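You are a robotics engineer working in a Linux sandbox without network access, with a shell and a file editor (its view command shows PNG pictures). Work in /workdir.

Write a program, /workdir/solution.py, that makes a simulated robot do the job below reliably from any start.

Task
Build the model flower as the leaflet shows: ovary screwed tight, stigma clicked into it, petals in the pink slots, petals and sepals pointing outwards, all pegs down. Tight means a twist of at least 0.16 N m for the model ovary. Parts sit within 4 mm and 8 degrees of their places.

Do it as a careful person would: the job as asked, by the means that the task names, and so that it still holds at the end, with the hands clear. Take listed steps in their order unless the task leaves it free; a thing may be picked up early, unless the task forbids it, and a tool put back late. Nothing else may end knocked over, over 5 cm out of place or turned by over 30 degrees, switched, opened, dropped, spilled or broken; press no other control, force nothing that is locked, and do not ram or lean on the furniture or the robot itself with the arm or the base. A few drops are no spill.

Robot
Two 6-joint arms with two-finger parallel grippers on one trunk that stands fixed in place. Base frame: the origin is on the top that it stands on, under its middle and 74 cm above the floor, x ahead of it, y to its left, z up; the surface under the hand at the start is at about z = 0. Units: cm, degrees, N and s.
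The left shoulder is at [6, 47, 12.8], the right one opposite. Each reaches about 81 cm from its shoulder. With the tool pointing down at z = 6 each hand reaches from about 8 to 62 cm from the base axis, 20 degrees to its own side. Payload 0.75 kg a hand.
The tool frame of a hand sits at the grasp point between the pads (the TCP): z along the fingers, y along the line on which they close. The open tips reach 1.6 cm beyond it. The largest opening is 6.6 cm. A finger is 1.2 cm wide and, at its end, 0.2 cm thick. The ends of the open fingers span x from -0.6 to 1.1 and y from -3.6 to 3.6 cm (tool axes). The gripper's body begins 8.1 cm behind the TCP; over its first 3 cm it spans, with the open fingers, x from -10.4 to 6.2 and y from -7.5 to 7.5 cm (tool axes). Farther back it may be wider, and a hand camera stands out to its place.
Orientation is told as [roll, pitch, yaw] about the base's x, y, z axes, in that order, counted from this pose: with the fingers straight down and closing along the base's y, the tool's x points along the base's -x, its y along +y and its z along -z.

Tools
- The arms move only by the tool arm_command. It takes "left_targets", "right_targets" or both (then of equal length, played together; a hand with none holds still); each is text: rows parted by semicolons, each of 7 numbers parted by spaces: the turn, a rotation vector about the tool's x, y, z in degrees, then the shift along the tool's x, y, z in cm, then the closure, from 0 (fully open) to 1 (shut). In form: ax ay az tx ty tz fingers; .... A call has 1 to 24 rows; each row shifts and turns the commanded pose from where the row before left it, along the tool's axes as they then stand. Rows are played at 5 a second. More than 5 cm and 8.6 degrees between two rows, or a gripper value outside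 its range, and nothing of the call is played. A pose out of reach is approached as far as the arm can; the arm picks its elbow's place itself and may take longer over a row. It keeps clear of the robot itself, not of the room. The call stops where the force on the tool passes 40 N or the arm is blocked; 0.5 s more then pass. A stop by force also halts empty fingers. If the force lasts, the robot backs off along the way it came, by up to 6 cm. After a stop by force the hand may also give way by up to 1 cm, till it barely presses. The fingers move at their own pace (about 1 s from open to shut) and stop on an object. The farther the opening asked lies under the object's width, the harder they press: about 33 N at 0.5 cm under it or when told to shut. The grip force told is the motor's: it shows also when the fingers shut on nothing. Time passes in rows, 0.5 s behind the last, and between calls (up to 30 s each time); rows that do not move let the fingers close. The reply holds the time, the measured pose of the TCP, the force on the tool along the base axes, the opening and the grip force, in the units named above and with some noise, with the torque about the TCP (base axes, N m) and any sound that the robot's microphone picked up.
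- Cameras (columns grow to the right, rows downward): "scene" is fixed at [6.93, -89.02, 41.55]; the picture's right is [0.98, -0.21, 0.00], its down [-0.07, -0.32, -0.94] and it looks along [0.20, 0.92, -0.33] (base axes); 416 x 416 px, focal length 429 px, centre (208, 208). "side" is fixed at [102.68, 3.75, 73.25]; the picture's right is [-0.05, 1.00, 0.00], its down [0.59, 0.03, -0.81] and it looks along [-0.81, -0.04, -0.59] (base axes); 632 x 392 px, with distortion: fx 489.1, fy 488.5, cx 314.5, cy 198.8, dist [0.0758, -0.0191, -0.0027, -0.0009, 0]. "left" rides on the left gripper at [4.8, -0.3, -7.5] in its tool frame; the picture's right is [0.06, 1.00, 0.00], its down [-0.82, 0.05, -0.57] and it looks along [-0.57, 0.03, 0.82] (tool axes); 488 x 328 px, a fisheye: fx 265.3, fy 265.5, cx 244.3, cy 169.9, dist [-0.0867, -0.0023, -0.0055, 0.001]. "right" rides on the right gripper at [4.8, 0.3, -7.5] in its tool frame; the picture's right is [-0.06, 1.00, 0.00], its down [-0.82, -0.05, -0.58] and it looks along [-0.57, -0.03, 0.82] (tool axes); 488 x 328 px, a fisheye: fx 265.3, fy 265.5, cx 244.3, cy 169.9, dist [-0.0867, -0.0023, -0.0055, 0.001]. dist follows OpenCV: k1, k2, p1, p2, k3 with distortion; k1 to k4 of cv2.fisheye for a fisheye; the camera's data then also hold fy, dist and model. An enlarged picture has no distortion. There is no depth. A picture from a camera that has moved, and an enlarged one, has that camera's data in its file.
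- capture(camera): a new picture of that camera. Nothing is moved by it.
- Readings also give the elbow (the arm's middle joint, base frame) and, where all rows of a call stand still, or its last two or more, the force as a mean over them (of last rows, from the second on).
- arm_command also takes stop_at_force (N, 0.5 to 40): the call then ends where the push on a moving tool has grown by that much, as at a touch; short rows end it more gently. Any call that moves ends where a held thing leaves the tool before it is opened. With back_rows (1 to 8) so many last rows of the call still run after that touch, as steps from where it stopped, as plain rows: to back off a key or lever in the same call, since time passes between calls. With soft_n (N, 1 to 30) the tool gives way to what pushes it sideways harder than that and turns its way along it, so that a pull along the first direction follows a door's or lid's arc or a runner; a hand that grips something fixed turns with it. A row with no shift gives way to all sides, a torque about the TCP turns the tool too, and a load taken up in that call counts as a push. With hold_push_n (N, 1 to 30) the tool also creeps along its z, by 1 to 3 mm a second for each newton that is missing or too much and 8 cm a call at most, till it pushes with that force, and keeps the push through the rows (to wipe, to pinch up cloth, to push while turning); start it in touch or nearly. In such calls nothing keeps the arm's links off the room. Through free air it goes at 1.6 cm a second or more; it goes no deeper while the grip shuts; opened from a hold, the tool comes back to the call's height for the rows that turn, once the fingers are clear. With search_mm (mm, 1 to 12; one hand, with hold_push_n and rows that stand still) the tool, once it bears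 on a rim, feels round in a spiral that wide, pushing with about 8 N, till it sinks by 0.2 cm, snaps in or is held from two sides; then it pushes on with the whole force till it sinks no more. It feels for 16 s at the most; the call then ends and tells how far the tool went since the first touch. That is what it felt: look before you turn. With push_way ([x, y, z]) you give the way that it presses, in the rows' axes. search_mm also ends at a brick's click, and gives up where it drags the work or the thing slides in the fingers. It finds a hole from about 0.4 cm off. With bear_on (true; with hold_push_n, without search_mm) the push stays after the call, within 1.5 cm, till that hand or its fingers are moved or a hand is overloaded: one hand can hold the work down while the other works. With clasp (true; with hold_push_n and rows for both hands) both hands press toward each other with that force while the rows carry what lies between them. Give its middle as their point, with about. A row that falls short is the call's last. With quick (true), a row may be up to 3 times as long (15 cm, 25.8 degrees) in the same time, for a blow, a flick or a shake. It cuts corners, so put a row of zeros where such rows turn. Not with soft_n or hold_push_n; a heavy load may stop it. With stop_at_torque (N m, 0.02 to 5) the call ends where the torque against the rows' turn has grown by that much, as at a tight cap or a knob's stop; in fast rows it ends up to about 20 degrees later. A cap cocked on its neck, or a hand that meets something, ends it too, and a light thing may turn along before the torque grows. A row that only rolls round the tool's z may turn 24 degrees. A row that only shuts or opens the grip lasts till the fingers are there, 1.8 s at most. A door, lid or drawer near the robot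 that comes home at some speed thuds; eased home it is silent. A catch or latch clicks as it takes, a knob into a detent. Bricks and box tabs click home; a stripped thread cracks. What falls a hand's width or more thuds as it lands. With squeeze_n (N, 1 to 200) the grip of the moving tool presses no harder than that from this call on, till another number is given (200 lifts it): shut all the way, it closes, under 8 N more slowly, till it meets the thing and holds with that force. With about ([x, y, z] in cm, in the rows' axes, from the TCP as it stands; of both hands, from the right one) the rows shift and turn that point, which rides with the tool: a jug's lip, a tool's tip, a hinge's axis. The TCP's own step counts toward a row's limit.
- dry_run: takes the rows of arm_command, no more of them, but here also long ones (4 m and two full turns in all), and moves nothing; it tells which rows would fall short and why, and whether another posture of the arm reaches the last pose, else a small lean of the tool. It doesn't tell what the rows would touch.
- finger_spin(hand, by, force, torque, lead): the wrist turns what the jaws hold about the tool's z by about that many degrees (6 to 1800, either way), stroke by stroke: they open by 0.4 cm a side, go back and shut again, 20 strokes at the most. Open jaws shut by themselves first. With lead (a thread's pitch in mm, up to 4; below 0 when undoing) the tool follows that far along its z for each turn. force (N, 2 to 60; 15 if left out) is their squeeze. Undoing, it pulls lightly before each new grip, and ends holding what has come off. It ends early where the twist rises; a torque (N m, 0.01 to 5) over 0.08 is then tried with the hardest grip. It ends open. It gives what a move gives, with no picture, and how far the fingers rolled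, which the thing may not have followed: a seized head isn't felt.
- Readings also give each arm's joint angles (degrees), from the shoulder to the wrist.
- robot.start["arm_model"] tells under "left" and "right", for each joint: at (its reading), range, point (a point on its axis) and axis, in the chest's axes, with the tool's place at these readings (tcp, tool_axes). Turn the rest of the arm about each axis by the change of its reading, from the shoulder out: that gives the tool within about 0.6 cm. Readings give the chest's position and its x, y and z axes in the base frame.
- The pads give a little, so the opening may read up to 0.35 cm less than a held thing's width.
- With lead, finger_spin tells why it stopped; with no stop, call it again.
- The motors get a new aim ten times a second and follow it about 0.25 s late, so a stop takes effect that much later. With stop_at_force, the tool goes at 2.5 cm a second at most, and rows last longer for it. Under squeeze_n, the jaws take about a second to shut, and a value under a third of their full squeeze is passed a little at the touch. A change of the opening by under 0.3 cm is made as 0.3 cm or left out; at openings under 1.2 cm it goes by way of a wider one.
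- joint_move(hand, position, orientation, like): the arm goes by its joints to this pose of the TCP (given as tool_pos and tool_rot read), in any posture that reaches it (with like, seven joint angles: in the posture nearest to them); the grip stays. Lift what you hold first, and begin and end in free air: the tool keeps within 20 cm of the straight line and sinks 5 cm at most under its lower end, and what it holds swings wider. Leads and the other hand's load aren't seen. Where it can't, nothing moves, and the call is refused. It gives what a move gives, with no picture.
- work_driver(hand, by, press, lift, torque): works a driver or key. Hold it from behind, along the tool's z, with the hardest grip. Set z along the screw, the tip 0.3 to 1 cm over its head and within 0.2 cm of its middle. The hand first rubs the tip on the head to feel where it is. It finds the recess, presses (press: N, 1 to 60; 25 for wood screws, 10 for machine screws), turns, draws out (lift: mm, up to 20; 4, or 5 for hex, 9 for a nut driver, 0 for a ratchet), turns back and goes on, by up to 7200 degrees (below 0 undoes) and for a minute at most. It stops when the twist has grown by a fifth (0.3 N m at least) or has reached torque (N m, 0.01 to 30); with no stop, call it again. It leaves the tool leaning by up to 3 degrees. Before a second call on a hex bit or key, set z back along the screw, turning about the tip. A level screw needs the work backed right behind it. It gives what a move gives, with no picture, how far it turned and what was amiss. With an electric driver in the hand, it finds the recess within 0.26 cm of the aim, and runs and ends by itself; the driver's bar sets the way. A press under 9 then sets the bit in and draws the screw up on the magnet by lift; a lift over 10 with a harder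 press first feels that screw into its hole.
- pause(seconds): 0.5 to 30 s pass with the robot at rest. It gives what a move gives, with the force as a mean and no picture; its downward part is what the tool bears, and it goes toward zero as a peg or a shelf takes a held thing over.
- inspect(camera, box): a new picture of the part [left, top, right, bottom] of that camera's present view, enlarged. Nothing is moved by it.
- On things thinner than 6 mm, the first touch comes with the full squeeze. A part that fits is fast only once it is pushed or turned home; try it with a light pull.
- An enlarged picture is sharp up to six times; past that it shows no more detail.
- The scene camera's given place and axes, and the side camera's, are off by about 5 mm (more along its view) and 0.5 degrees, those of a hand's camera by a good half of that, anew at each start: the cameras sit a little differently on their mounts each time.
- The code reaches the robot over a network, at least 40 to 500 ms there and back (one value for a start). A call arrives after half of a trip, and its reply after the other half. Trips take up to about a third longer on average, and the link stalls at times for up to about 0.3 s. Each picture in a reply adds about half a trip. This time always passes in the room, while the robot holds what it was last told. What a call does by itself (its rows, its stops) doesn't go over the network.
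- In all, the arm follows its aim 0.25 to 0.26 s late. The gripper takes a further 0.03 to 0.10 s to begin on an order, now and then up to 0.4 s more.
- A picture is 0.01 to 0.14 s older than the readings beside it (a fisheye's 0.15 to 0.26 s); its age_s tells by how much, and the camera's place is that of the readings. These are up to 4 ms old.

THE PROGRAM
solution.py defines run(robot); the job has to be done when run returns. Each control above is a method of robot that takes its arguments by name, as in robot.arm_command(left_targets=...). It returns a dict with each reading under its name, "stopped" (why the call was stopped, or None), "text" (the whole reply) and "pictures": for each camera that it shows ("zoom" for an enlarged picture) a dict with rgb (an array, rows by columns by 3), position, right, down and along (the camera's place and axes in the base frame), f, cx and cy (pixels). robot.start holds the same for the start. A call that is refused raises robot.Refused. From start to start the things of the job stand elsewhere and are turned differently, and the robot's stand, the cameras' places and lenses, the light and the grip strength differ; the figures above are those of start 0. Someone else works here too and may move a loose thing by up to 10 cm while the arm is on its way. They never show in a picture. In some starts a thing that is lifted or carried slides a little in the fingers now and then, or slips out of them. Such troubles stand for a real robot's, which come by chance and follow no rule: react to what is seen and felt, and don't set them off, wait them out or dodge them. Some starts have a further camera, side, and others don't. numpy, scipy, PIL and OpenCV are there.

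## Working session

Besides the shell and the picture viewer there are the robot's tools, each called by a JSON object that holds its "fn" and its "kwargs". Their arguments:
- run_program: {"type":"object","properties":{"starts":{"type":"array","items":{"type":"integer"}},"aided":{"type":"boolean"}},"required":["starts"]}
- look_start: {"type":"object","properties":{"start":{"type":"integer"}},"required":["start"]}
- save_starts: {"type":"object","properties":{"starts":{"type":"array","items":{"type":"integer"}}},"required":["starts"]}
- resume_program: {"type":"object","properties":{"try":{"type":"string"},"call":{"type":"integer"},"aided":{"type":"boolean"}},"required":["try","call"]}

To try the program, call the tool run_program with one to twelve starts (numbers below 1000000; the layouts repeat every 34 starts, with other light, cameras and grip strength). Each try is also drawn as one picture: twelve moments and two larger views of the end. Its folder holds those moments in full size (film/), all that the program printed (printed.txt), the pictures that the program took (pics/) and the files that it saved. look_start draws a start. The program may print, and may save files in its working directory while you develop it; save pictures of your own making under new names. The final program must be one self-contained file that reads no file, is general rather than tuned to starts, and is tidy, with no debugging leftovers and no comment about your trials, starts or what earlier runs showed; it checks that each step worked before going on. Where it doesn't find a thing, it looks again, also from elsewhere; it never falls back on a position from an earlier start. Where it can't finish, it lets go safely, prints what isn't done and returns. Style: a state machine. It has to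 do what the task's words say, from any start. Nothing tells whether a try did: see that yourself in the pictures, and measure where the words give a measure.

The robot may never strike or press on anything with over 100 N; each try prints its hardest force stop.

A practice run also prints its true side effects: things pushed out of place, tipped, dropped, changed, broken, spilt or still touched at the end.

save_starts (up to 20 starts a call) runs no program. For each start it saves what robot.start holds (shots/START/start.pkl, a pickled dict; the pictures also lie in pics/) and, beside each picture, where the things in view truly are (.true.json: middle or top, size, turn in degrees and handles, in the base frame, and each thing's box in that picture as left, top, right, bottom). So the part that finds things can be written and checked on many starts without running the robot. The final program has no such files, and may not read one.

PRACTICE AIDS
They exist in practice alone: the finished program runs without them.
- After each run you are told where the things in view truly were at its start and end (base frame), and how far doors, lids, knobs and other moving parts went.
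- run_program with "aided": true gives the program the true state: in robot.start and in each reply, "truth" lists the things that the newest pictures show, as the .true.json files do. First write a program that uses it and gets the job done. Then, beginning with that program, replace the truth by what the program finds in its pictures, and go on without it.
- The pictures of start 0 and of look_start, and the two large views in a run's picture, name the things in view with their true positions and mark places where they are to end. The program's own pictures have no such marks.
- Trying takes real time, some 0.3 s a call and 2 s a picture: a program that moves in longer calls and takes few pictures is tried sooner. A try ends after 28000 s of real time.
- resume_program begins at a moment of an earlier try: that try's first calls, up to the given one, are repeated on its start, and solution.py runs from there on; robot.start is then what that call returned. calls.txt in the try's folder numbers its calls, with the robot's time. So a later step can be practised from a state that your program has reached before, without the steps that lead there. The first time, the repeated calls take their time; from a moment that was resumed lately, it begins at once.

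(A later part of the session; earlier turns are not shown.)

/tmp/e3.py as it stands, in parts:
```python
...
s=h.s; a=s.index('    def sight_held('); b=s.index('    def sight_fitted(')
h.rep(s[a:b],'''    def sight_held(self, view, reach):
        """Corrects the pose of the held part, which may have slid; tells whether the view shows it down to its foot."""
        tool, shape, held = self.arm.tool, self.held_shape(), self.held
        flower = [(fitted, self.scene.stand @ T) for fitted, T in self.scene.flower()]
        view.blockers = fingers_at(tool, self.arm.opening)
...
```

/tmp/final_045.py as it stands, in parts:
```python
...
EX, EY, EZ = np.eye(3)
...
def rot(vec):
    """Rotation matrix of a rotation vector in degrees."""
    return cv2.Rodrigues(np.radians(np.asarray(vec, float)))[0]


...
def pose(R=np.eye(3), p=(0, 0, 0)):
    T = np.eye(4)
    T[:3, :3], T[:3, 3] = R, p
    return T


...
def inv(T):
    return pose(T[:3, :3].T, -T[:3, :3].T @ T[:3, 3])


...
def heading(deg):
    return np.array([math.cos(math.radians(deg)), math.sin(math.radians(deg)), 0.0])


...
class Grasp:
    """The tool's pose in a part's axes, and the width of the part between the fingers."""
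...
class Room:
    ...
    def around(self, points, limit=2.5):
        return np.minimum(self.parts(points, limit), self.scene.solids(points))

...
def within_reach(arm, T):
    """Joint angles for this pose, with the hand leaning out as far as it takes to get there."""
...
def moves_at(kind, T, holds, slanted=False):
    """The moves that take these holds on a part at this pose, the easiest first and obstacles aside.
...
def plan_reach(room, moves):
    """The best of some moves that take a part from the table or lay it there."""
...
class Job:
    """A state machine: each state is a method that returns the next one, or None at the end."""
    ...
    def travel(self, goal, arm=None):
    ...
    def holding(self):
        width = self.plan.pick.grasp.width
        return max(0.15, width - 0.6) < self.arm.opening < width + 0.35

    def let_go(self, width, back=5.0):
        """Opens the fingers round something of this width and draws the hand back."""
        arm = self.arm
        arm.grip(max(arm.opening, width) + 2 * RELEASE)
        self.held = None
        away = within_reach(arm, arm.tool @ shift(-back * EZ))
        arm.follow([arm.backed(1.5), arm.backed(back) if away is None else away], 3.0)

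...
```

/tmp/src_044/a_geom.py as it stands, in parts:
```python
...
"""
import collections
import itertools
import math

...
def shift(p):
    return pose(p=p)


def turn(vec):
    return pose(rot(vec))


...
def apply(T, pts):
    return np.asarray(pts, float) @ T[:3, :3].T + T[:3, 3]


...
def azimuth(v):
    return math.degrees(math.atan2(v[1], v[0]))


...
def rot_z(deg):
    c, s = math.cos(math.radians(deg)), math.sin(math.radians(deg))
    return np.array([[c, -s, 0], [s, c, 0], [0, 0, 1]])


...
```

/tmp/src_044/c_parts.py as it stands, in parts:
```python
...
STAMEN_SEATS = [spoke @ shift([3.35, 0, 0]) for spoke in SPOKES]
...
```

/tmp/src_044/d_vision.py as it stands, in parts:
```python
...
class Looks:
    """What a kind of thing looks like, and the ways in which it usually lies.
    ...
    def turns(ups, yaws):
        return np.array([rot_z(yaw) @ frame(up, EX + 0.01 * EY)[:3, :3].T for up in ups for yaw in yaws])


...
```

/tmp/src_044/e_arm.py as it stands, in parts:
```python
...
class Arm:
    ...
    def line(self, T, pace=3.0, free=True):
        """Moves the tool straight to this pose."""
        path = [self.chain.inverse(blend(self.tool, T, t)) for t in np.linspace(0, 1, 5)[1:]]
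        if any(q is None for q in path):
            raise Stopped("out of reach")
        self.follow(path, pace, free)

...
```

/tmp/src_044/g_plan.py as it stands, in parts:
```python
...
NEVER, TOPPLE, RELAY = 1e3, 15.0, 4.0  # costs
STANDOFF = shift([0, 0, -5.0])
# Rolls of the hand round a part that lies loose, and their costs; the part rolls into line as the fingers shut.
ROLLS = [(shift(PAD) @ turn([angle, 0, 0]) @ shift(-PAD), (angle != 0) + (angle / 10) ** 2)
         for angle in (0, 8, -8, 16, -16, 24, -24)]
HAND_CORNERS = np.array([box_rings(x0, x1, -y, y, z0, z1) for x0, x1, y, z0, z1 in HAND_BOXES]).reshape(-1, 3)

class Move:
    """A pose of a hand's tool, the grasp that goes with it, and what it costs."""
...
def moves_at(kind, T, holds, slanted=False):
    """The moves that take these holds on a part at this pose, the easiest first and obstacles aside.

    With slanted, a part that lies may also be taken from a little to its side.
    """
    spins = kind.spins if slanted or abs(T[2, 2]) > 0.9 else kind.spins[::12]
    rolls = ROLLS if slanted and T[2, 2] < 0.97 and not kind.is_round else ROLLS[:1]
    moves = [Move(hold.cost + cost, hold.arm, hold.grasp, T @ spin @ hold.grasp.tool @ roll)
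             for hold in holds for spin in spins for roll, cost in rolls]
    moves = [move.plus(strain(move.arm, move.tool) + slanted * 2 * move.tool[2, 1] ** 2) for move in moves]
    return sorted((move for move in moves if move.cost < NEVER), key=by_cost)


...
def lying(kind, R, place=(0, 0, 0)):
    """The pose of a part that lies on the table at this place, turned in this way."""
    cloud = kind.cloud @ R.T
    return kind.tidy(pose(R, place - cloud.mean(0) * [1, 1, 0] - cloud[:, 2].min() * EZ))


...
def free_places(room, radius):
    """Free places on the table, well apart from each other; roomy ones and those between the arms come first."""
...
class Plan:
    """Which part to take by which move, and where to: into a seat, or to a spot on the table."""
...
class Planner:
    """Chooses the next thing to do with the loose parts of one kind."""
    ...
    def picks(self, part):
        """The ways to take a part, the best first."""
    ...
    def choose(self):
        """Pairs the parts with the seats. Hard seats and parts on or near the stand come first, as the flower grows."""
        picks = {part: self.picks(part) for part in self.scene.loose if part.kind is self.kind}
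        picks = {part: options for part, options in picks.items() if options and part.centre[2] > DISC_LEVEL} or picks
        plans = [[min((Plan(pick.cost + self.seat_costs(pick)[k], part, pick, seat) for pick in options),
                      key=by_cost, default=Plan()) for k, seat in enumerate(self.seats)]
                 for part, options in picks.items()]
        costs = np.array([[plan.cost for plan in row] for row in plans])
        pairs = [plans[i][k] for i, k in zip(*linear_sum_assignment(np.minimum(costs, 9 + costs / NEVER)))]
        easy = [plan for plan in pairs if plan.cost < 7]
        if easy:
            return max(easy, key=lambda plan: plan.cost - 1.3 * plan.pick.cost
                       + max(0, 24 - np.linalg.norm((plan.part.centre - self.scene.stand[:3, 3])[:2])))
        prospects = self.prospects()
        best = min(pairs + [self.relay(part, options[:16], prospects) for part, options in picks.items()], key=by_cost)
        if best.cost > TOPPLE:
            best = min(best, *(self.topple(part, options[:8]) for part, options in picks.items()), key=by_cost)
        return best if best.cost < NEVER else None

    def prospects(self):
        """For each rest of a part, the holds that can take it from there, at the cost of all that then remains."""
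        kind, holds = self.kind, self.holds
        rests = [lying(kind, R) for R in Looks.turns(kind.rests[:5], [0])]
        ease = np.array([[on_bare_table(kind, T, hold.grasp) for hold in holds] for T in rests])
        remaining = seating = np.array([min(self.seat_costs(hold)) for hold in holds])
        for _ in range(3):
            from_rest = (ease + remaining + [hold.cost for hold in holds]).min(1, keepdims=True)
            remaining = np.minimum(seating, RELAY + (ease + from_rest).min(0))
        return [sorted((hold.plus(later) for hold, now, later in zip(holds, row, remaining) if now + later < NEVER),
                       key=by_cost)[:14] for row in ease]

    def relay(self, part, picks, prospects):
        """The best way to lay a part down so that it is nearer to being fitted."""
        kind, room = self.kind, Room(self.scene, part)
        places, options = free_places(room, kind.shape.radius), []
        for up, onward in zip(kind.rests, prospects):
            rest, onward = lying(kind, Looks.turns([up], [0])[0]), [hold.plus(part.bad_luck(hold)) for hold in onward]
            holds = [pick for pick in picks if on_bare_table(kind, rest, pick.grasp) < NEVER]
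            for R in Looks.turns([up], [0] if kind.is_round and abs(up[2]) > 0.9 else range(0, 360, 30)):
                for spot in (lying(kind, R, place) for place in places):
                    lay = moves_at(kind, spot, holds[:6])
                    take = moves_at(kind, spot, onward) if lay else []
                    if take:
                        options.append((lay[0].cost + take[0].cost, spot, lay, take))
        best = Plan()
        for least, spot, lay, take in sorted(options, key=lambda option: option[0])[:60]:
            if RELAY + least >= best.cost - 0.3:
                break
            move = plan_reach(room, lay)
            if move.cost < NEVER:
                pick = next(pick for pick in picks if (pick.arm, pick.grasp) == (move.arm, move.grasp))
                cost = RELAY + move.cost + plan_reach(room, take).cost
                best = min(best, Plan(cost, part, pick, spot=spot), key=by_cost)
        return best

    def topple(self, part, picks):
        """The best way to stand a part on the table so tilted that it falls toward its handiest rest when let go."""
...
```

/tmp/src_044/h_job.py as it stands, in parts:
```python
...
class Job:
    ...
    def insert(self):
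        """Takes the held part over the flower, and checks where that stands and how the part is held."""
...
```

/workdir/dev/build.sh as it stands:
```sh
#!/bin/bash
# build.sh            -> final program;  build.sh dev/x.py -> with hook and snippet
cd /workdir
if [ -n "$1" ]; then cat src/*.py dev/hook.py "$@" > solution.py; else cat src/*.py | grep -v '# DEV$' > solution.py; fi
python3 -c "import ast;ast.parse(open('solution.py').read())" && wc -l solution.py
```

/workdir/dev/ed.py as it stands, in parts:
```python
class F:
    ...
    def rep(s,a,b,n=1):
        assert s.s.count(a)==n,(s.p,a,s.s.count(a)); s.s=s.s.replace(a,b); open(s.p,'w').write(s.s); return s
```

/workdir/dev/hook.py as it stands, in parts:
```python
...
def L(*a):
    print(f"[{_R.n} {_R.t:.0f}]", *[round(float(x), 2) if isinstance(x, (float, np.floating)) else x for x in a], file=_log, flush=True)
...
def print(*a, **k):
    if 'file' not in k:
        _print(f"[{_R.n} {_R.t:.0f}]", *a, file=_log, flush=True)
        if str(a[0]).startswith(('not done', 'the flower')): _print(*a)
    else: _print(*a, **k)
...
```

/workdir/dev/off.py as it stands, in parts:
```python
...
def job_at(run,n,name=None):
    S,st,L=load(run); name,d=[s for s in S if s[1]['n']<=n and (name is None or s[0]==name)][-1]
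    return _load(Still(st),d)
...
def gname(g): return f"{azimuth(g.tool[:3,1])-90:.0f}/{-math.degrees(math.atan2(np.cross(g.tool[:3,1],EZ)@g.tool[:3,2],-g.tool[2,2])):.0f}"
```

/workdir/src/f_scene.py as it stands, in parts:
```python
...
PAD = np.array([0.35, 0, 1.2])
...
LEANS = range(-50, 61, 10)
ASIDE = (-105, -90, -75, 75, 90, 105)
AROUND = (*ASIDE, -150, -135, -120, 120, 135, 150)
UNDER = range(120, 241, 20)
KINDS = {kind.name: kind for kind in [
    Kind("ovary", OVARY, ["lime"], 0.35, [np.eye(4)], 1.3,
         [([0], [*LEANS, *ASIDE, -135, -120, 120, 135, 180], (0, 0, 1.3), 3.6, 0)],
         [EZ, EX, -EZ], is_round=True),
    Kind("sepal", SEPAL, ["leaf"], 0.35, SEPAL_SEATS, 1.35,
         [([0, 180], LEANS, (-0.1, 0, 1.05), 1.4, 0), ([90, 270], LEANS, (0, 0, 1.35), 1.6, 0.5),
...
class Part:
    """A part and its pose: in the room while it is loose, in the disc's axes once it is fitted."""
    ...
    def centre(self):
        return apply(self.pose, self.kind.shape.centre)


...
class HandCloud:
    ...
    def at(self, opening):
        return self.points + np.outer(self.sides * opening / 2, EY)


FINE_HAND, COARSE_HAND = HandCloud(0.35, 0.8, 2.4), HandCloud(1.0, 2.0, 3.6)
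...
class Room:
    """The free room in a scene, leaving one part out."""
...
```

```bash
cd /workdir && diff -r src /tmp/src_044; pgrep -fa python | head; cat > dev/t91.py <<'EOF'
"""the dropped stigma of 045_start3581, in the scene of 046"""
import sys; sys.path.insert(0,'/workdir/dev')
from off import *
import time
j=job_at('046_start3581',373,'fetch'); sc=j.scene; kind=KINDS['stigma']; own=j.plan.part
print(sc.stand[:3,3].round(1),[b[:3,3].round(1) for b in sc.boards],sc.leaflet[:3,3].round(1))
for x in (33,34.5,36):
  for az in (70,90,110):
    R=Looks.turns([kind.rests[0]],[0])[0]; R=rot_z(az-azimuth(R[:,2]))@R
    own.pose=lying(kind,R,np.array([x,-9.2,0])); t=time.time()
    P=Planner(sc,kind); picks=P.picks(own); pl=P.choose()
    print(x,az,own.centre.round(1),[(p.arm.hand[0],gname(p.grasp),round(float(apply(p.grasp.tool,PAD)[2]),1),round(float(p.cost),1)) for p in picks[:4]],pl and round(pl.cost,1),'%.0fs'%(time.time()-t))
EOF
python3 dev/t91.py; cp -r src /tmp/src_new; cp /tmp/src_044/f_scene.py src/; echo OLD; python3 dev/t91.py; cp /tmp/src_new/f_scene.py src/
```

```text
diff -r src/f_scene.py /tmp/src_044/f_scene.py
66d65
< AROUND = (*ASIDE, -150, -135, -120, 120, 135, 150)
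84,85c83
<          [([0], [*LEANS, *AROUND], (0, 0, 4.35), 1.82, 0), ([0], [*AROUND, -65, 65], (0, 0, 2.0), 0.86, 3),
<           ([0], [*AROUND, -65, 65], (0, 0, -0.7), 0.51, 5)],
---
>          [([0], [*LEANS, *ASIDE], (0, 0, 4.35), 1.82, 0), ([0], ASIDE, (0, 0, 2.0), 0.86, 3)],
88,89c86
<          [([0], [*LEANS, *AROUND], (0, 0, 6.65), 1.3, 0), *(([0], [*AROUND, -65, 65], (0, 0, z), 0.6, 3) for z in (1.9, 4.0)),
<           ([0], [*AROUND, -65, 65], (0, 0, -0.8), 0.5, 5)],
---
>          [([0], [*LEANS, *ASIDE], (0, 0, 6.65), 1.3, 0), *(([0], ASIDE, (0, 0, z), 0.6, 3) for z in (1.9, 4.0))],
[29.3  2.2 11. ] [array([29.2, 33.2,  1.8]), array([ 28.3, -26.7,   1.8])] [47.2 -2.3  0. ]
33 70 [32.8 -9.7  1. ] [] None 2s
33 90 [33.  -9.8  1. ] [] None 2s
33 110 [33.2 -9.7  1. ] [] None 2s
34.5 70 [34.3 -9.7  1. ] [] None 2s
34.5 90 [34.5 -9.8  1. ] [] None 2s
34.5 110 [34.7 -9.7  1. ] [] None 2s
36 70 [35.8 -9.7  1. ] [('r', '0/105', -0.7, 19.7)] 26.0 3s
36 90 [36.  -9.8  1. ] [] None 2s
36 110 [36.2 -9.7  1. ] [] None 2s
OLD
[29.3  2.2 11. ] [array([29.2, 33.2,  1.8]), array([ 28.3, -26.7,   1.8])] [47.2 -2.3  0. ]
33 70 [32.8 -9.7  1. ] [] None 2s
33 90 [33.  -9.8  1. ] [] None 2s
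33 110 [33.2 -9.7  1. ] [] None 2s
34.5 70 [34.3 -9.7  1. ] [] None 2s
34.5 90 [34.5 -9.8  1. ] [] None 2s
34.5 110 [34.7 -9.7  1. ] [] None 2s
36 70 [35.8 -9.7  1. ] [] None 2s
36 90 [36.  -9.8  1. ] [] None 2s
36 110 [36.2 -9.7  1. ] [] None 2s
```

```bash
cd /workdir && python3 - <<'EOF'
import sys; sys.path.insert(0,'/workdir/dev')
from ed import F
f=F('src/g_plan.py')
f.rep('''# Rolls of the hand round a part that lies loose, and their costs; the part rolls into line as the fingers shut.
ROLLS = [(shift(PAD) @ turn([angle, 0, 0]) @ shift(-PAD), (angle != 0) + (angle / 10) ** 2)
         for angle in (0, 8, -8, 16, -16, 24, -24)]
''','''# Turns of the hand round a part that lies loose, and their costs; the part comes into line as the fingers shut.
ROLLS = [(shift(PAD) @ turn([angle, 0, 0]) @ shift(-PAD), (angle != 0) + (angle / 10) ** 2)
         for angle in (0, 8, -8, 16, -16, 24, -24)]
SWIVELS = [(shift(PAD) @ turn([0, 0, angle]) @ shift(-PAD), 4 * (angle != 0) + (angle / 14) ** 2)
           for angle in (0, 18, -18, 36, -36)]
''')
f.rep('''    rolls = ROLLS if slanted and T[2, 2] < 0.97 and not kind.is_round else ROLLS[:1]
''','''    rolls = (SWIVELS if kind.is_round else ROLLS) if slanted and T[2, 2] < 0.97 else ROLLS[:1]
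''')
EOF
python3 dev/t91.py
cat > dev/t92.py <<'EOF'
"""the dropped stigma of 045_start3581 once the stamens are in"""
exec(open('/workdir/dev/t91.py').read().replace("for x in (33","""for p,seat in zip([p for p in sc.loose if p.kind.name=='stamen'],STAMEN_SEATS): sc.loose.remove(p); sc.fitted.append(Part(p.kind,seat))
for x in (33"""))
EOF
python3 dev/t92.py
```

```text
[29.3  2.2 11. ] [array([29.2, 33.2,  1.8]), array([ 28.3, -26.7,   1.8])] [47.2 -2.3  0. ]
33 70 [32.8 -9.7  1. ] [] None 11s
33 90 [33.  -9.8  1. ] [] None 11s
33 110 [33.2 -9.7  1. ] [('r', '0/105', -0.7, 28.1)] 34.4 11s
34.5 70 [34.3 -9.7  1. ] [] None 9s
34.5 90 [34.5 -9.8  1. ] [('r', '0/120', 2.0, 25.3), ('r', '0/105', -0.7, 25.5)] 31.9 9s
34.5 110 [34.7 -9.7  1. ] [('r', '0/105', -0.7, 21.9)] 28.2 9s
36 70 [35.8 -9.7  1. ] [('r', '0/105', -0.7, 19.7)] 26.0 11s
36 90 [36.  -9.8  1. ] [('r', '0/105', -0.7, 23.9)] 30.3 10s
36 110 [36.2 -9.7  1. ] [('r', '0/105', -0.7, 24.1)] 30.5 10s
[29.3  2.2 11. ] [array([29.2, 33.2,  1.8]), array([ 28.3, -26.7,   1.8])] [47.2 -2.3  0. ]
33 70 [32.8 -9.7  1. ] [('r', '0/120', 2.0, 6.5), ('r', '0/-120', 2.0, 13.6), ('r', '0/-135', 2.0, 14.4), ('r', '0/-105', 2.0, 16.2)] 13.1 10s
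33 90 [33.  -9.8  1. ] [('r', '0/120', 2.0, 6.5), ('r', '0/105', -0.7, 16.3), ('r', '0/120', 4.3, 21.0), ('r', '0/-135', 2.0, 21.3)] 13.1 9s
33 110 [33.2 -9.7  1. ] [('r', '0/-135', 2.0, 11.6), ('r', '0/120', 2.0, 13.7), ('r', '0/105', -0.7, 19.6)] 18.8 8s
34.5 70 [34.3 -9.7  1. ] [('r', '0/105', 2.0, 6.5), ('r', '0/120', 2.0, 6.5), ('r', '0/-120', 2.0, 13.6), ('r', '0/-135', 2.0, 15.0)] 12.8 8s
34.5 90 [34.5 -9.8  1. ] [('r', '0/120', 2.0, 5.0), ('r', '0/105', -0.7, 16.6), ('r', '0/-135', 2.0, 18.4), ('r', '0/-120', 2.0, 19.9)] 11.6 10s
34.5 110 [34.7 -9.7  1. ] [('r', '0/120', 2.0, 7.0), ('r', '0/-135', 2.0, 13.2), ('r', '0/105', -0.7, 18.4)] 13.6 8s
36 70 [35.8 -9.7  1. ] [('r', '0/120', 2.0, 6.9), ('r', '0/105', 2.0, 7.3), ('r', '0/-120', 2.0, 7.8), ('r', '0/-135', 2.0, 15.1)] 13.5 7s
36 90 [36.  -9.8  1. ] [('r', '0/120', 2.0, 4.4), ('r', '0/105', 2.0, 6.5), ('r', '0/-120', 2.0, 12.7), ('r', '0/105', -0.7, 14.6)] 11.0 9s
36 110 [36.2 -9.7  1. ] [('r', '0/120', 2.0, 6.0), ('r', '0/-135', 2.0, 15.4), ('r', '0/105', -0.7, 17.7), ('r', '0/-135', 4.3, 24.6)] 12.6 8s
```

```bash
cd /workdir && cp /tmp/src_044/*.py src/ && python3 - <<'EOF'
import sys; sys.path.insert(0,'/workdir/dev')
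from ed import F
f=F('src/f_scene.py')
f.rep('''ASIDE = (-105, -90, -75, 75, 90, 105)
''','''ASIDE = (-105, -90, -75, 75, 90, 105)
AROUND = (*ASIDE, -135, -120, 120, 135)
''')
f.rep('[*LEANS, *ASIDE, -135, -120, 120, 135, 180]','[*LEANS, *AROUND, 180]')
f.rep('''[([0], [*LEANS, *ASIDE], (0, 0, 4.35), 1.82, 0), ([0], ASIDE, (0, 0, 2.0), 0.86, 3)],''',
'''[([0], [*LEANS, *AROUND], (0, 0, 4.35), 1.82, 0), ([0], AROUND, (0, 0, 2.0), 0.86, 3)],''')
f.rep('''[([0], [*LEANS, *ASIDE], (0, 0, 6.65), 1.3, 0), *(([0], ASIDE, (0, 0, z), 0.6, 3) for z in (1.9, 4.0))],''',
'''[([0], [*LEANS, *AROUND], (0, 0, 6.65), 1.3, 0), *(([0], AROUND, (0, 0, z), 0.6, 3) for z in (1.9, 4.0))],''')
f=F('src/a_geom.py')
f.rep('import collections\n','import collections\nimport copy\n')
f=F('src/g_plan.py')
f.rep('''        return best if best.cost < NEVER else None

''','''        best = best if best.cost < NEVER else self.make_way(list(picks))
        return best if best.cost < NEVER else None

    def make_way(self, parts):
        """The best way to lay aside a part of another kind that keeps the hand from taking one of these."""
        scene, bare = self.scene, copy.copy(self.scene)
        bare.loose, others = parts, [part for part in scene.loose if part.kind is not self.kind]
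        pick = min((pick for part in parts for pick in Planner(bare, self.kind).picks(part)), key=by_cost, default=None)
        if pick is None:
            return Plan()
        way = np.vstack([apply(tool, FINE_HAND.at(pick.grasp.wide)) for tool in (pick.tool, pick.tool @ STANDOFF)])
        way = cKDTree(way)
        gaps = {part: way.query(apply(part.pose, part.kind.coarse))[0].min() for part in others}
        for part in sorted((part for part in others if gaps[part] < 2), key=gaps.get):
            planner = Planner(scene, part.kind)
            plan = planner.relay(part, planner.picks(part)[:16], planner.prospects(), way)
            if plan.cost < NEVER:
                return plan
        return Plan()

''')
f.rep('''    def relay(self, part, picks, prospects):
        """The best way to lay a part down so that it is nearer to being fitted."""
        kind, room = self.kind, Room(self.scene, part)
        places, options = free_places(room, kind.shape.radius), []
''','''    def relay(self, part, picks, prospects, shunned=None):
        """The best way to lay a part down so that it is nearer to being fitted, and clear of some shunned points."""
        kind, room, options = self.kind, Room(self.scene, part), []
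        places = [place for place in free_places(room, kind.shape.radius)
                  if shunned is None or shunned.query(place)[0] > kind.shape.radius + 2]
''')
EOF
cat > dev/t93.py <<'EOF'
"""the dropped stigma of 045_start3581: plans until it is in its seat"""
import sys; sys.path.insert(0,'/workdir/dev')
from off import *
import time
for x in (33,34.5,36):
  for az in (70,90,110):
    j=job_at('046_start3581',373,'fetch'); sc=j.scene; kind=KINDS['stigma']; own=j.plan.part
    R=Looks.turns([kind.rests[0]],[0])[0]; R=rot_z(az-azimuth(R[:,2]))@R
    own.pose=lying(kind,R,np.array([x,-9.2,0])); t=time.time(); line=[]
    for it in range(8):
        pl=Planner(sc,kind).choose()
        if pl is None: line.append('NONE'); break
        line.append(f"{pl.part.kind.name}@{pl.part.centre[:2].round(0)} {gname(pl.pick.grasp)} {pl.cost:.0f}"+('' if pl.spot is None else f"->{pl.spot[:2,3].round(0)}"))
        if pl.spot is None: break
        pl.part.pose=pl.spot
    print(x,az,'; '.join(line),'%.0fs'%(time.time()-t))
EOF
python3 dev/t93.py; cat dev/e12.py; sed -n '/^def STOP/,$p' dev/hook.py | head -70
```

```text
33 70 stamen@[ 37. -17.] 0/40 11->[ 11. -21.]; stigma@[ 33. -10.] 0/-105 26->[ 10. -13.]; stigma@[  9. -14.] 0/50 2 5s
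33 90 stamen@[ 37. -17.] 0/40 11->[ 11. -21.]; stamen@[ 37. -27.] 0/40 11->[ 11. -13.]; stigma@[ 33. -10.] 0/120 30->[ 11. -10.]; stigma@[10. -9.] 0/-105 8->[12. -6.]; stigma@[10. -8.] 0/50 3 10s
33 110 NONE 2s
34.5 70 stamen@[ 37. -17.] 0/40 11->[ 11. -21.]; stigma@[ 34. -10.] 0/120 28->[  6. -16.]; stigma@[  8. -14.] 0/90 7->[ 10. -13.]; stigma@[  9. -14.] 0/50 2 7s
34.5 90 stamen@[ 37. -17.] 0/40 11->[ 11. -21.]; stamen@[ 37. -27.] 0/40 11->[ 11. -13.]; stigma@[ 35. -10.] 0/120 30->[ 11. -10.]; stigma@[10. -9.] 0/-105 8->[12. -6.]; stigma@[10. -8.] 0/50 3 11s
34.5 110 stamen@[ 37. -27.] 0/40 11->[ 11. -21.]; stamen@[ 37. -17.] 0/40 11->[ 11. -13.]; stamen@[ 37. -22.] 0/40 11->[ 14. -29.]; stigma@[ 35. -10.] 0/120 19->[ 11. -10.]; stigma@[10. -9.] 0/-105 8->[12. -6.]; stigma@[10. -8.] 0/50 3 15s
36 70 stamen@[ 37. -17.] 0/40 11->[ 11. -21.]; stigma@[ 36. -10.] 0/-120 23->[ 10. -13.]; stigma@[  9. -14.] 0/50 2 6s
36 90 stamen@[ 37. -22.] 0/40 11->[ 11. -21.]; stamen@[ 37. -17.] 0/40 11->[ 11. -13.]; stigma@[ 36. -10.] 0/105 18->[ 12. -10.]; stigma@[10. -8.] 0/105 8->[44. 22.]; stigma@[46. 24.] 0/50 2 10s
36 110 stamen@[ 37. -17.] 0/40 11->[ 11. -21.]; stamen@[ 37. -22.] 0/40 11->[ 11. -13.]; stigma@[ 36. -10.] 0/120 18->[ 11. -10.]; stigma@[10. -9.] 0/-105 8->[12. -6.]; stigma@[10. -8.] 0/50 3 11s
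def STOP(job,state): return _R.t>1700
_carry=Job.carry; _done=set(); _rng=np.random.default_rng(int(_time.time()))
def carry(s):
    n=len(s.scene.fitted)
    if n in (0,3,8,11,13,16) and n not in _done and s.plan.seat is not None:
        _done.add(n); T=s.scene.stand; d=_rng.uniform(4,9)*heading(_rng.uniform(60,300)); a=_rng.uniform(-25,25)
        s.scene.stand=pose(rot_z(a)@T[:3,:3],T[:3,3]+d); L('SHIFTED',d,a)
    return _carry(s)
Job.carry=carry
def STOP(job, state): return False
def drive(job, state):
    sf = open('states.pkl', 'wb')
    while state is not None and not STOP(job, state):
        name = state.__name__; _pickle.dump((name, _dump(job)), sf); sf.flush(); t0 = _time.process_time()
        L(name.upper(), *([job.plan.part.kind.name, job.plan.part.centre.round(1), job.plan.part.pose[2, :3].round(1), job.plan.pick.arm.hand, _gname(job.plan.pick.grasp), job.plan.cost, 'RELAY' if job.plan.seat is None else ''] if name == 'fetch' else []))
        state = job.step(state)
        if name in ('inspect', 'finish'): L('  fitted', collections.Counter(p.kind.name for p in job.scene.fitted), 'loose', [(p.kind.name, p.centre.round(1)) for p in job.scene.loose])
        if _time.process_time() - t0 > 4: L('  cpu', _time.process_time() - t0)
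        if name == 'calibrate': L('  cal', job.scene.stand is not None and untwist(job.scene.stand), *[a.offsets for a in job.arms])
        if name == 'survey': L('  missing', {k.name: job.scene.missing(k) for k in KINDS.values() if job.scene.missing(k)}, 'boards', len(job.scene.boards), 'leaflet', job.scene.leaflet is not None)
        if name == 'fetch': L('    opening', job.arm.opening)
    _pickle.dump((state and state.__name__, _dump(job)), sf); sf.flush(); L('END')
    return state
_print = print
def print(*a, **k):
    if 'file' not in k:
        _print(f"[{_R.n} {_R.t:.0f}]", *a, file=_log, flush=True)
        if str(a[0]).startswith(('not done', 'the flower')): _print(*a)
    else: _print(*a, **k)
RESUME = None
def run(robot):
    robot = Rec(robot)
    try:
        if RESUME is None: job = Job(robot); state = job.calibrate
        else:
            name, d = _pickle.loads(_b64.b64decode(RESUME)); job = _load(robot, d); state = getattr(job, name)
        AFTER(job, drive(job, state))
    except Exception:
        L(_tb.format_exc()); raise
    finally: _print('t', _R.t, 'calls', _R.n, 'pics', _R.npic)
def AFTER(job, state): pass
```

```bash
cd /workdir && python3 - <<'EOF'
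import sys; sys.path.insert(0,'/workdir/dev')
from ed import F
f=F('src/g_plan.py')
a=f.s.index("        if best.cost > TOPPLE:"); b=f.s.index("    def prospects(self):")
f.rep(f.s[a:b],'''        if best.cost > TOPPLE:
            topples = [self.topple(part, options[:8]) for part, options in picks.items()]
            best = self.make_way(picks) or min(best, *topples, key=by_cost)
        return best if best.cost < NEVER else None

    def make_way(self, picks):
        """A plan to lay aside a part of another kind that hems in the parts with these picks, or None."""
        scene, bare = self.scene, copy.copy(self.scene)
        bare.loose = [part for part in scene.loose if part.kind is self.kind]
        free = min((pick for part in picks for pick in Planner(bare, self.kind).picks(part)), key=by_cost, default=Move())
        if free.cost > min([NEVER, *(pick.cost for options in picks.values() for pick in options)]) - 8:
            return None
        way = cKDTree(np.vstack([apply(T, FINE_HAND.at(free.grasp.wide)) for T in (free.tool, free.tool @ STANDOFF)]))
        gaps = {part: way.query(apply(part.pose, part.kind.coarse))[0].min()
                for part in scene.loose if part.kind is not self.kind}
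        for part in sorted((part for part in gaps if gaps[part] < 7), key=gaps.get):
            planner = Planner(scene, part.kind)
            plan = planner.relay(part, planner.picks(part)[:16], planner.prospects(), way)
            if plan.cost < NEVER:
                return plan
        return None

''')
f.rep('''        free = min((pick for part in picks for pick in Planner(bare, self.kind).picks(part)), key=by_cost, default=Move())
''','''        free = min([Move(), *(pick for part in picks for pick in Planner(bare, self.kind).picks(part))], key=by_cost)
''')
EOF
awk 'length>120' src/*.py; python3 dev/t93.py; sed -n 1,50p dev/t19.py
```

```text
33 70 stamen@[ 37. -17.] 0/40 11->[ 11. -21.]; stamen@[ 37. -22.] 0/40 11->[ 11. -13.]; stigma@[ 33. -10.] 0/120 19->[ 11. -10.]; stigma@[10. -9.] 0/-105 8->[12. -6.]; stigma@[10. -8.] 0/50 3 14s
33 90 stamen@[ 37. -17.] 0/40 11->[ 11. -21.]; stamen@[ 37. -27.] 0/40 11->[ 11. -13.]; stamen@[ 37. -22.] 0/40 11->[ 14. -29.]; stigma@[ 33. -10.] 0/120 19->[ 11. -10.]; stigma@[10. -9.] 0/-105 8->[12. -6.]; stigma@[10. -8.] 0/50 3 17s
33 110 NONE 2s
34.5 70 stamen@[ 37. -17.] 0/40 11->[ 11. -21.]; stamen@[ 37. -27.] 0/40 11->[ 11. -13.]; stamen@[ 37. -22.] 0/40 11->[ 14. -29.]; stigma@[ 34. -10.] 0/105 18->[ 12. -10.]; stigma@[10. -8.] 0/105 8->[44. 22.]; stigma@[46. 24.] 0/50 2 17s
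34.5 90 stamen@[ 37. -17.] 0/40 11->[ 11. -21.]; stamen@[ 37. -27.] 0/40 11->[ 11. -13.]; stamen@[ 37. -22.] 0/40 11->[ 14. -29.]; stigma@[ 35. -10.] 0/120 17->[ 11. -10.]; stigma@[10. -9.] 0/-105 8->[12. -6.]; stigma@[10. -8.] 0/50 3 17s
34.5 110 stamen@[ 37. -27.] 0/40 11->[ 11. -21.]; stamen@[ 37. -17.] 0/40 11->[ 11. -13.]; stamen@[ 37. -22.] 0/40 11->[ 14. -29.]; stigma@[ 35. -10.] 0/120 19->[ 11. -10.]; stigma@[10. -9.] 0/-105 8->[12. -6.]; stigma@[10. -8.] 0/50 3 16s
36 70 stamen@[ 37. -17.] 0/40 11->[ 11. -21.]; stamen@[ 37. -27.] 0/40 11->[ 11. -13.]; stamen@[ 37. -22.] 0/40 11->[ 14. -29.]; stigma@[ 36. -10.] 0/-120 15->[12. 14.]; stigma@[14. 16.] 0/50 3 15s
36 90 stamen@[ 37. -22.] 0/40 11->[ 11. -21.]; stamen@[ 37. -17.] 0/40 11->[ 11. -13.]; stigma@[ 36. -10.] 0/105 18->[ 12. -10.]; stigma@[10. -8.] 0/105 8->[44. 22.]; stigma@[46. 24.] 0/50 2 12s
36 110 stamen@[ 37. -17.] 0/40 11->[ 11. -21.]; stamen@[ 37. -22.] 0/40 11->[ 11. -13.]; stigma@[ 36. -10.] 0/120 18->[ 11. -10.]; stigma@[10. -9.] 0/-105 8->[12. -6.]; stigma@[10. -8.] 0/50 3 12s
from common import *
from multiprocessing import Pool
SC=pickle.load(open('dev/scenes2.pkl','rb'))
def gname(g): return f"{azimuth(g.tool[:3,1])-90:.0f}/{-math.degrees(math.atan2(np.cross(g.tool[:3,1],EZ)@g.tool[:3,2],-g.tool[2,2])):.0f}"
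def make(k):
    P,L,boards,loose,st=SC[k]
    arms=[Arm(Still(st),h) for h in HANDS]; sc=Scene(arms); sc.stand,sc.leaflet,sc.boards=P,L,boards
    sc.loose=[Part(KINDS[n],sc.settled(KINDS[n],T)) for n,T in loose]; return sc
def dry(k):
    sc=make(k); t0=time.time(); out=f"{k} {[round(np.linalg.norm((sc.stand[:3,3]-a.chain.shoulder)[:2])) for a in sc.arms]}"
    for K in KINDS.values():
        line=[]
        if only and K.name not in only:
            for p,seat in zip([p for p in sc.loose if p.kind is K],K.seats): sc.loose.remove(p); sc.fitted.append(Part(K,seat))
            continue
        for it in range(14):
            if not any(p.kind is K for p in sc.loose): break
            pl=Planner(sc,K).choose()
            if pl is None:
                line.append('NONE'+str([(p.centre.round(0),p.pose[2,:3].round(1)) for p in sc.loose if p.kind is K]).replace('array',''))
                for p,seat in zip([p for p in sc.loose if p.kind is K],sc.free_seats(K)): sc.loose.remove(p); sc.fitted.append(Part(K,seat))
                break
            if pl.cost>lim or pl.spot is not None: line.append(f"{pl.pick.arm.hand[0]}{gname(pl.pick.grasp)}:{pl.cost:.1f}{'' if pl.spot is None else 'R'}")
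            if pl.spot is None: sc.loose.remove(pl.part); sc.fitted.append(Part(K,pl.seat))
            else: pl.part.pose=pl.spot
        if line: out+=' | '+K.name[:3]+' '+' '.join(line)
    return out+f' ({time.time()-t0:.0f}s)'
only=[a for a in sys.argv[1:] if a in KINDS]; lim=0 if len(only)==1 else 2.5
if __name__=='__main__':
    for o in Pool(2).imap(dry,[int(a) for a in sys.argv[1:] if a.isdigit()] or sorted(SC)): print(o,flush=True)
```

```bash
cd /workdir && timeout 570 python3 dev/t19.py ovary stigma stamen > /tmp/new.txt; cut -c1-170 /tmp/new.txt
```

```text
0 [62, 54] | ova l0/-60:2.7 | sti r0/-105:9.2R (5s)
1 [55, 56] | ova l0/-105:7.1R (5s)
2 [51, 53] | sti r0/50:14.6 (5s)
3 [48, 59] | ova l0/50:5.5 | sta r0/50:3.1 r0/-60:11.5R l0/50:3.9 (4s)
4 [56, 52] | ova l0/-90:6.9R (5s)
5 [53, 52] | ova l0/50:2.9 (5s)
6 [54, 50] (5s)
7 [54, 49] | ova l0/50:4.5 (4s)
8 [57, 53] (4s)
9 [58, 54] | ova l0/-90:7.4R | sti r0/105:7.6R (5s)
10 [52, 52] (4s)
11 [51, 54] (4s)
12 [52, 51] (4s)
13 [50, 54] | ova l0/105:7.3R (5s)
14 [55, 55] (5s)
15 [55, 49] (5s)
16 [46, 58] | ova l0/-60:4.7 | sti r0/50:2.9 | sta r0/50:5.1 r0/40:4.2 (3s)
17 [54, 54] | ova l0/50:2.6 (4s)
18 [56, 53] (4s)
19 [54, 55] | sti r0/50:4.5 (5s)
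20 [56, 55] (4s)
21 [51, 50] (5s)
22 [48, 56] | ova l0/-60:3.3 (3s)
23 [59, 53] | ova l0/-90:6.9R (5s)
24 [50, 53] | ova l0/-60:4.5 | sti r0/90:7.3R (4s)
25 [50, 59] | sta r0/50:2.6 r0/-60:11.6R l0/50:4.0 (4s)
26 [49, 53] | ova l0/75:7.3R (5s)
27 [57, 55] (5s)
28 [52, 54] (3s)
29 [56, 51] (4s)
30 [53, 53] (4s)
31 [56, 52] | ova l0/50:3.8 | sti r0/120:18.7R r0/90:7.3R (8s)
32 [62, 49] (4s)
33 [50, 61] | ova l0/-90:6.9R | sti r0/120:8.2R | sta r0/50:3.7 r0/50:2.5 r0/50:11.5R l0/50:3.9 (5s)
```

```bash
cd /workdir && rm -rf /tmp/src_new && cp -r src /tmp/src_new && cp /tmp/src_044/*.py src/ && timeout 500 python3 dev/t19.py ovary stigma stamen > /tmp/old.txt; cp /tmp/src_new/*.py src/; diff <(sed 's/ ([0-9]*s)//' /tmp/old.txt) <(sed 's/ ([0-9]*s)//' /tmp/new.txt); diff -rq src /tmp/src_new
```

```text
32c32
< 31 [56, 52] | ova l0/50:3.8 | sti r0/-105:20.0R
---
> 31 [56, 52] | ova l0/50:3.8 | sti r0/120:18.7R r0/90:7.3R
34c34
< 33 [50, 61] | ova l0/-90:6.9R | sti r0/105:9.0R | sta r0/50:3.7 r0/50:2.5 r0/50:11.5R l0/50:3.9
---
> 33 [50, 61] | ova l0/-90:6.9R | sti r0/120:8.2R | sta r0/50:3.7 r0/50:2.5 r0/50:11.5R l0/50:3.9
```

```bash
cd /workdir && cat > dev/e13.py <<'EOF'
def STOP(job,state): return _R.t>2200
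_carry=Job.carry; _done=set(); _rng=np.random.default_rng(int(_time.time()))
def carry(s):
    n=len(s.scene.fitted); kind=s.plan.part.kind
    if n in (11,13) and n not in _done and s.plan.seat is not None and s.holding():
        _done.add(n); c=s.scene.stand[:3,3]*[1,1,0]; room=Room(s.scene)
        hold=Move(0,s.arm,Grasp(inv(s.held),s.plan.pick.grasp.width))
        near=min((p.centre for p in s.scene.loose),key=lambda p:np.linalg.norm(p-c))
        az=azimuth(near-c)+(_rng.uniform(-22,0) if n==11 else _rng.uniform(-90,-30)); r=_rng.uniform(12,14.5) if n==11 else _rng.uniform(14,17)
        for dr,z in itertools.product((0,1,2,3,4),(0.4,1.5,2.5,3.5)):
            spot=pose(rot(_rng.normal(0,2,3)),c+(r+dr)*heading(az)-kind.foot+z*EZ)
            if room.around(apply(spot,kind.coarse)).min()<0.25: continue
            m=plan_reach(room,moves_at(kind,spot,[hold]))
            if m.cost<7:
                L('DROPPED',kind.name,spot[:3,3].round(1),'r',r+dr)
                s.travel(within_reach(s.arm,shift(3*EZ)@m.tool)); s.arm.line(m.tool,1.5); s.let_go(s.plan.pick.grasp.width)
                return s.survey
        L('NO DROP')
    return _carry(s)
Job.carry=carry
EOF
dev/build.sh dev/e13.py
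```

```text
2344 solution.py
```

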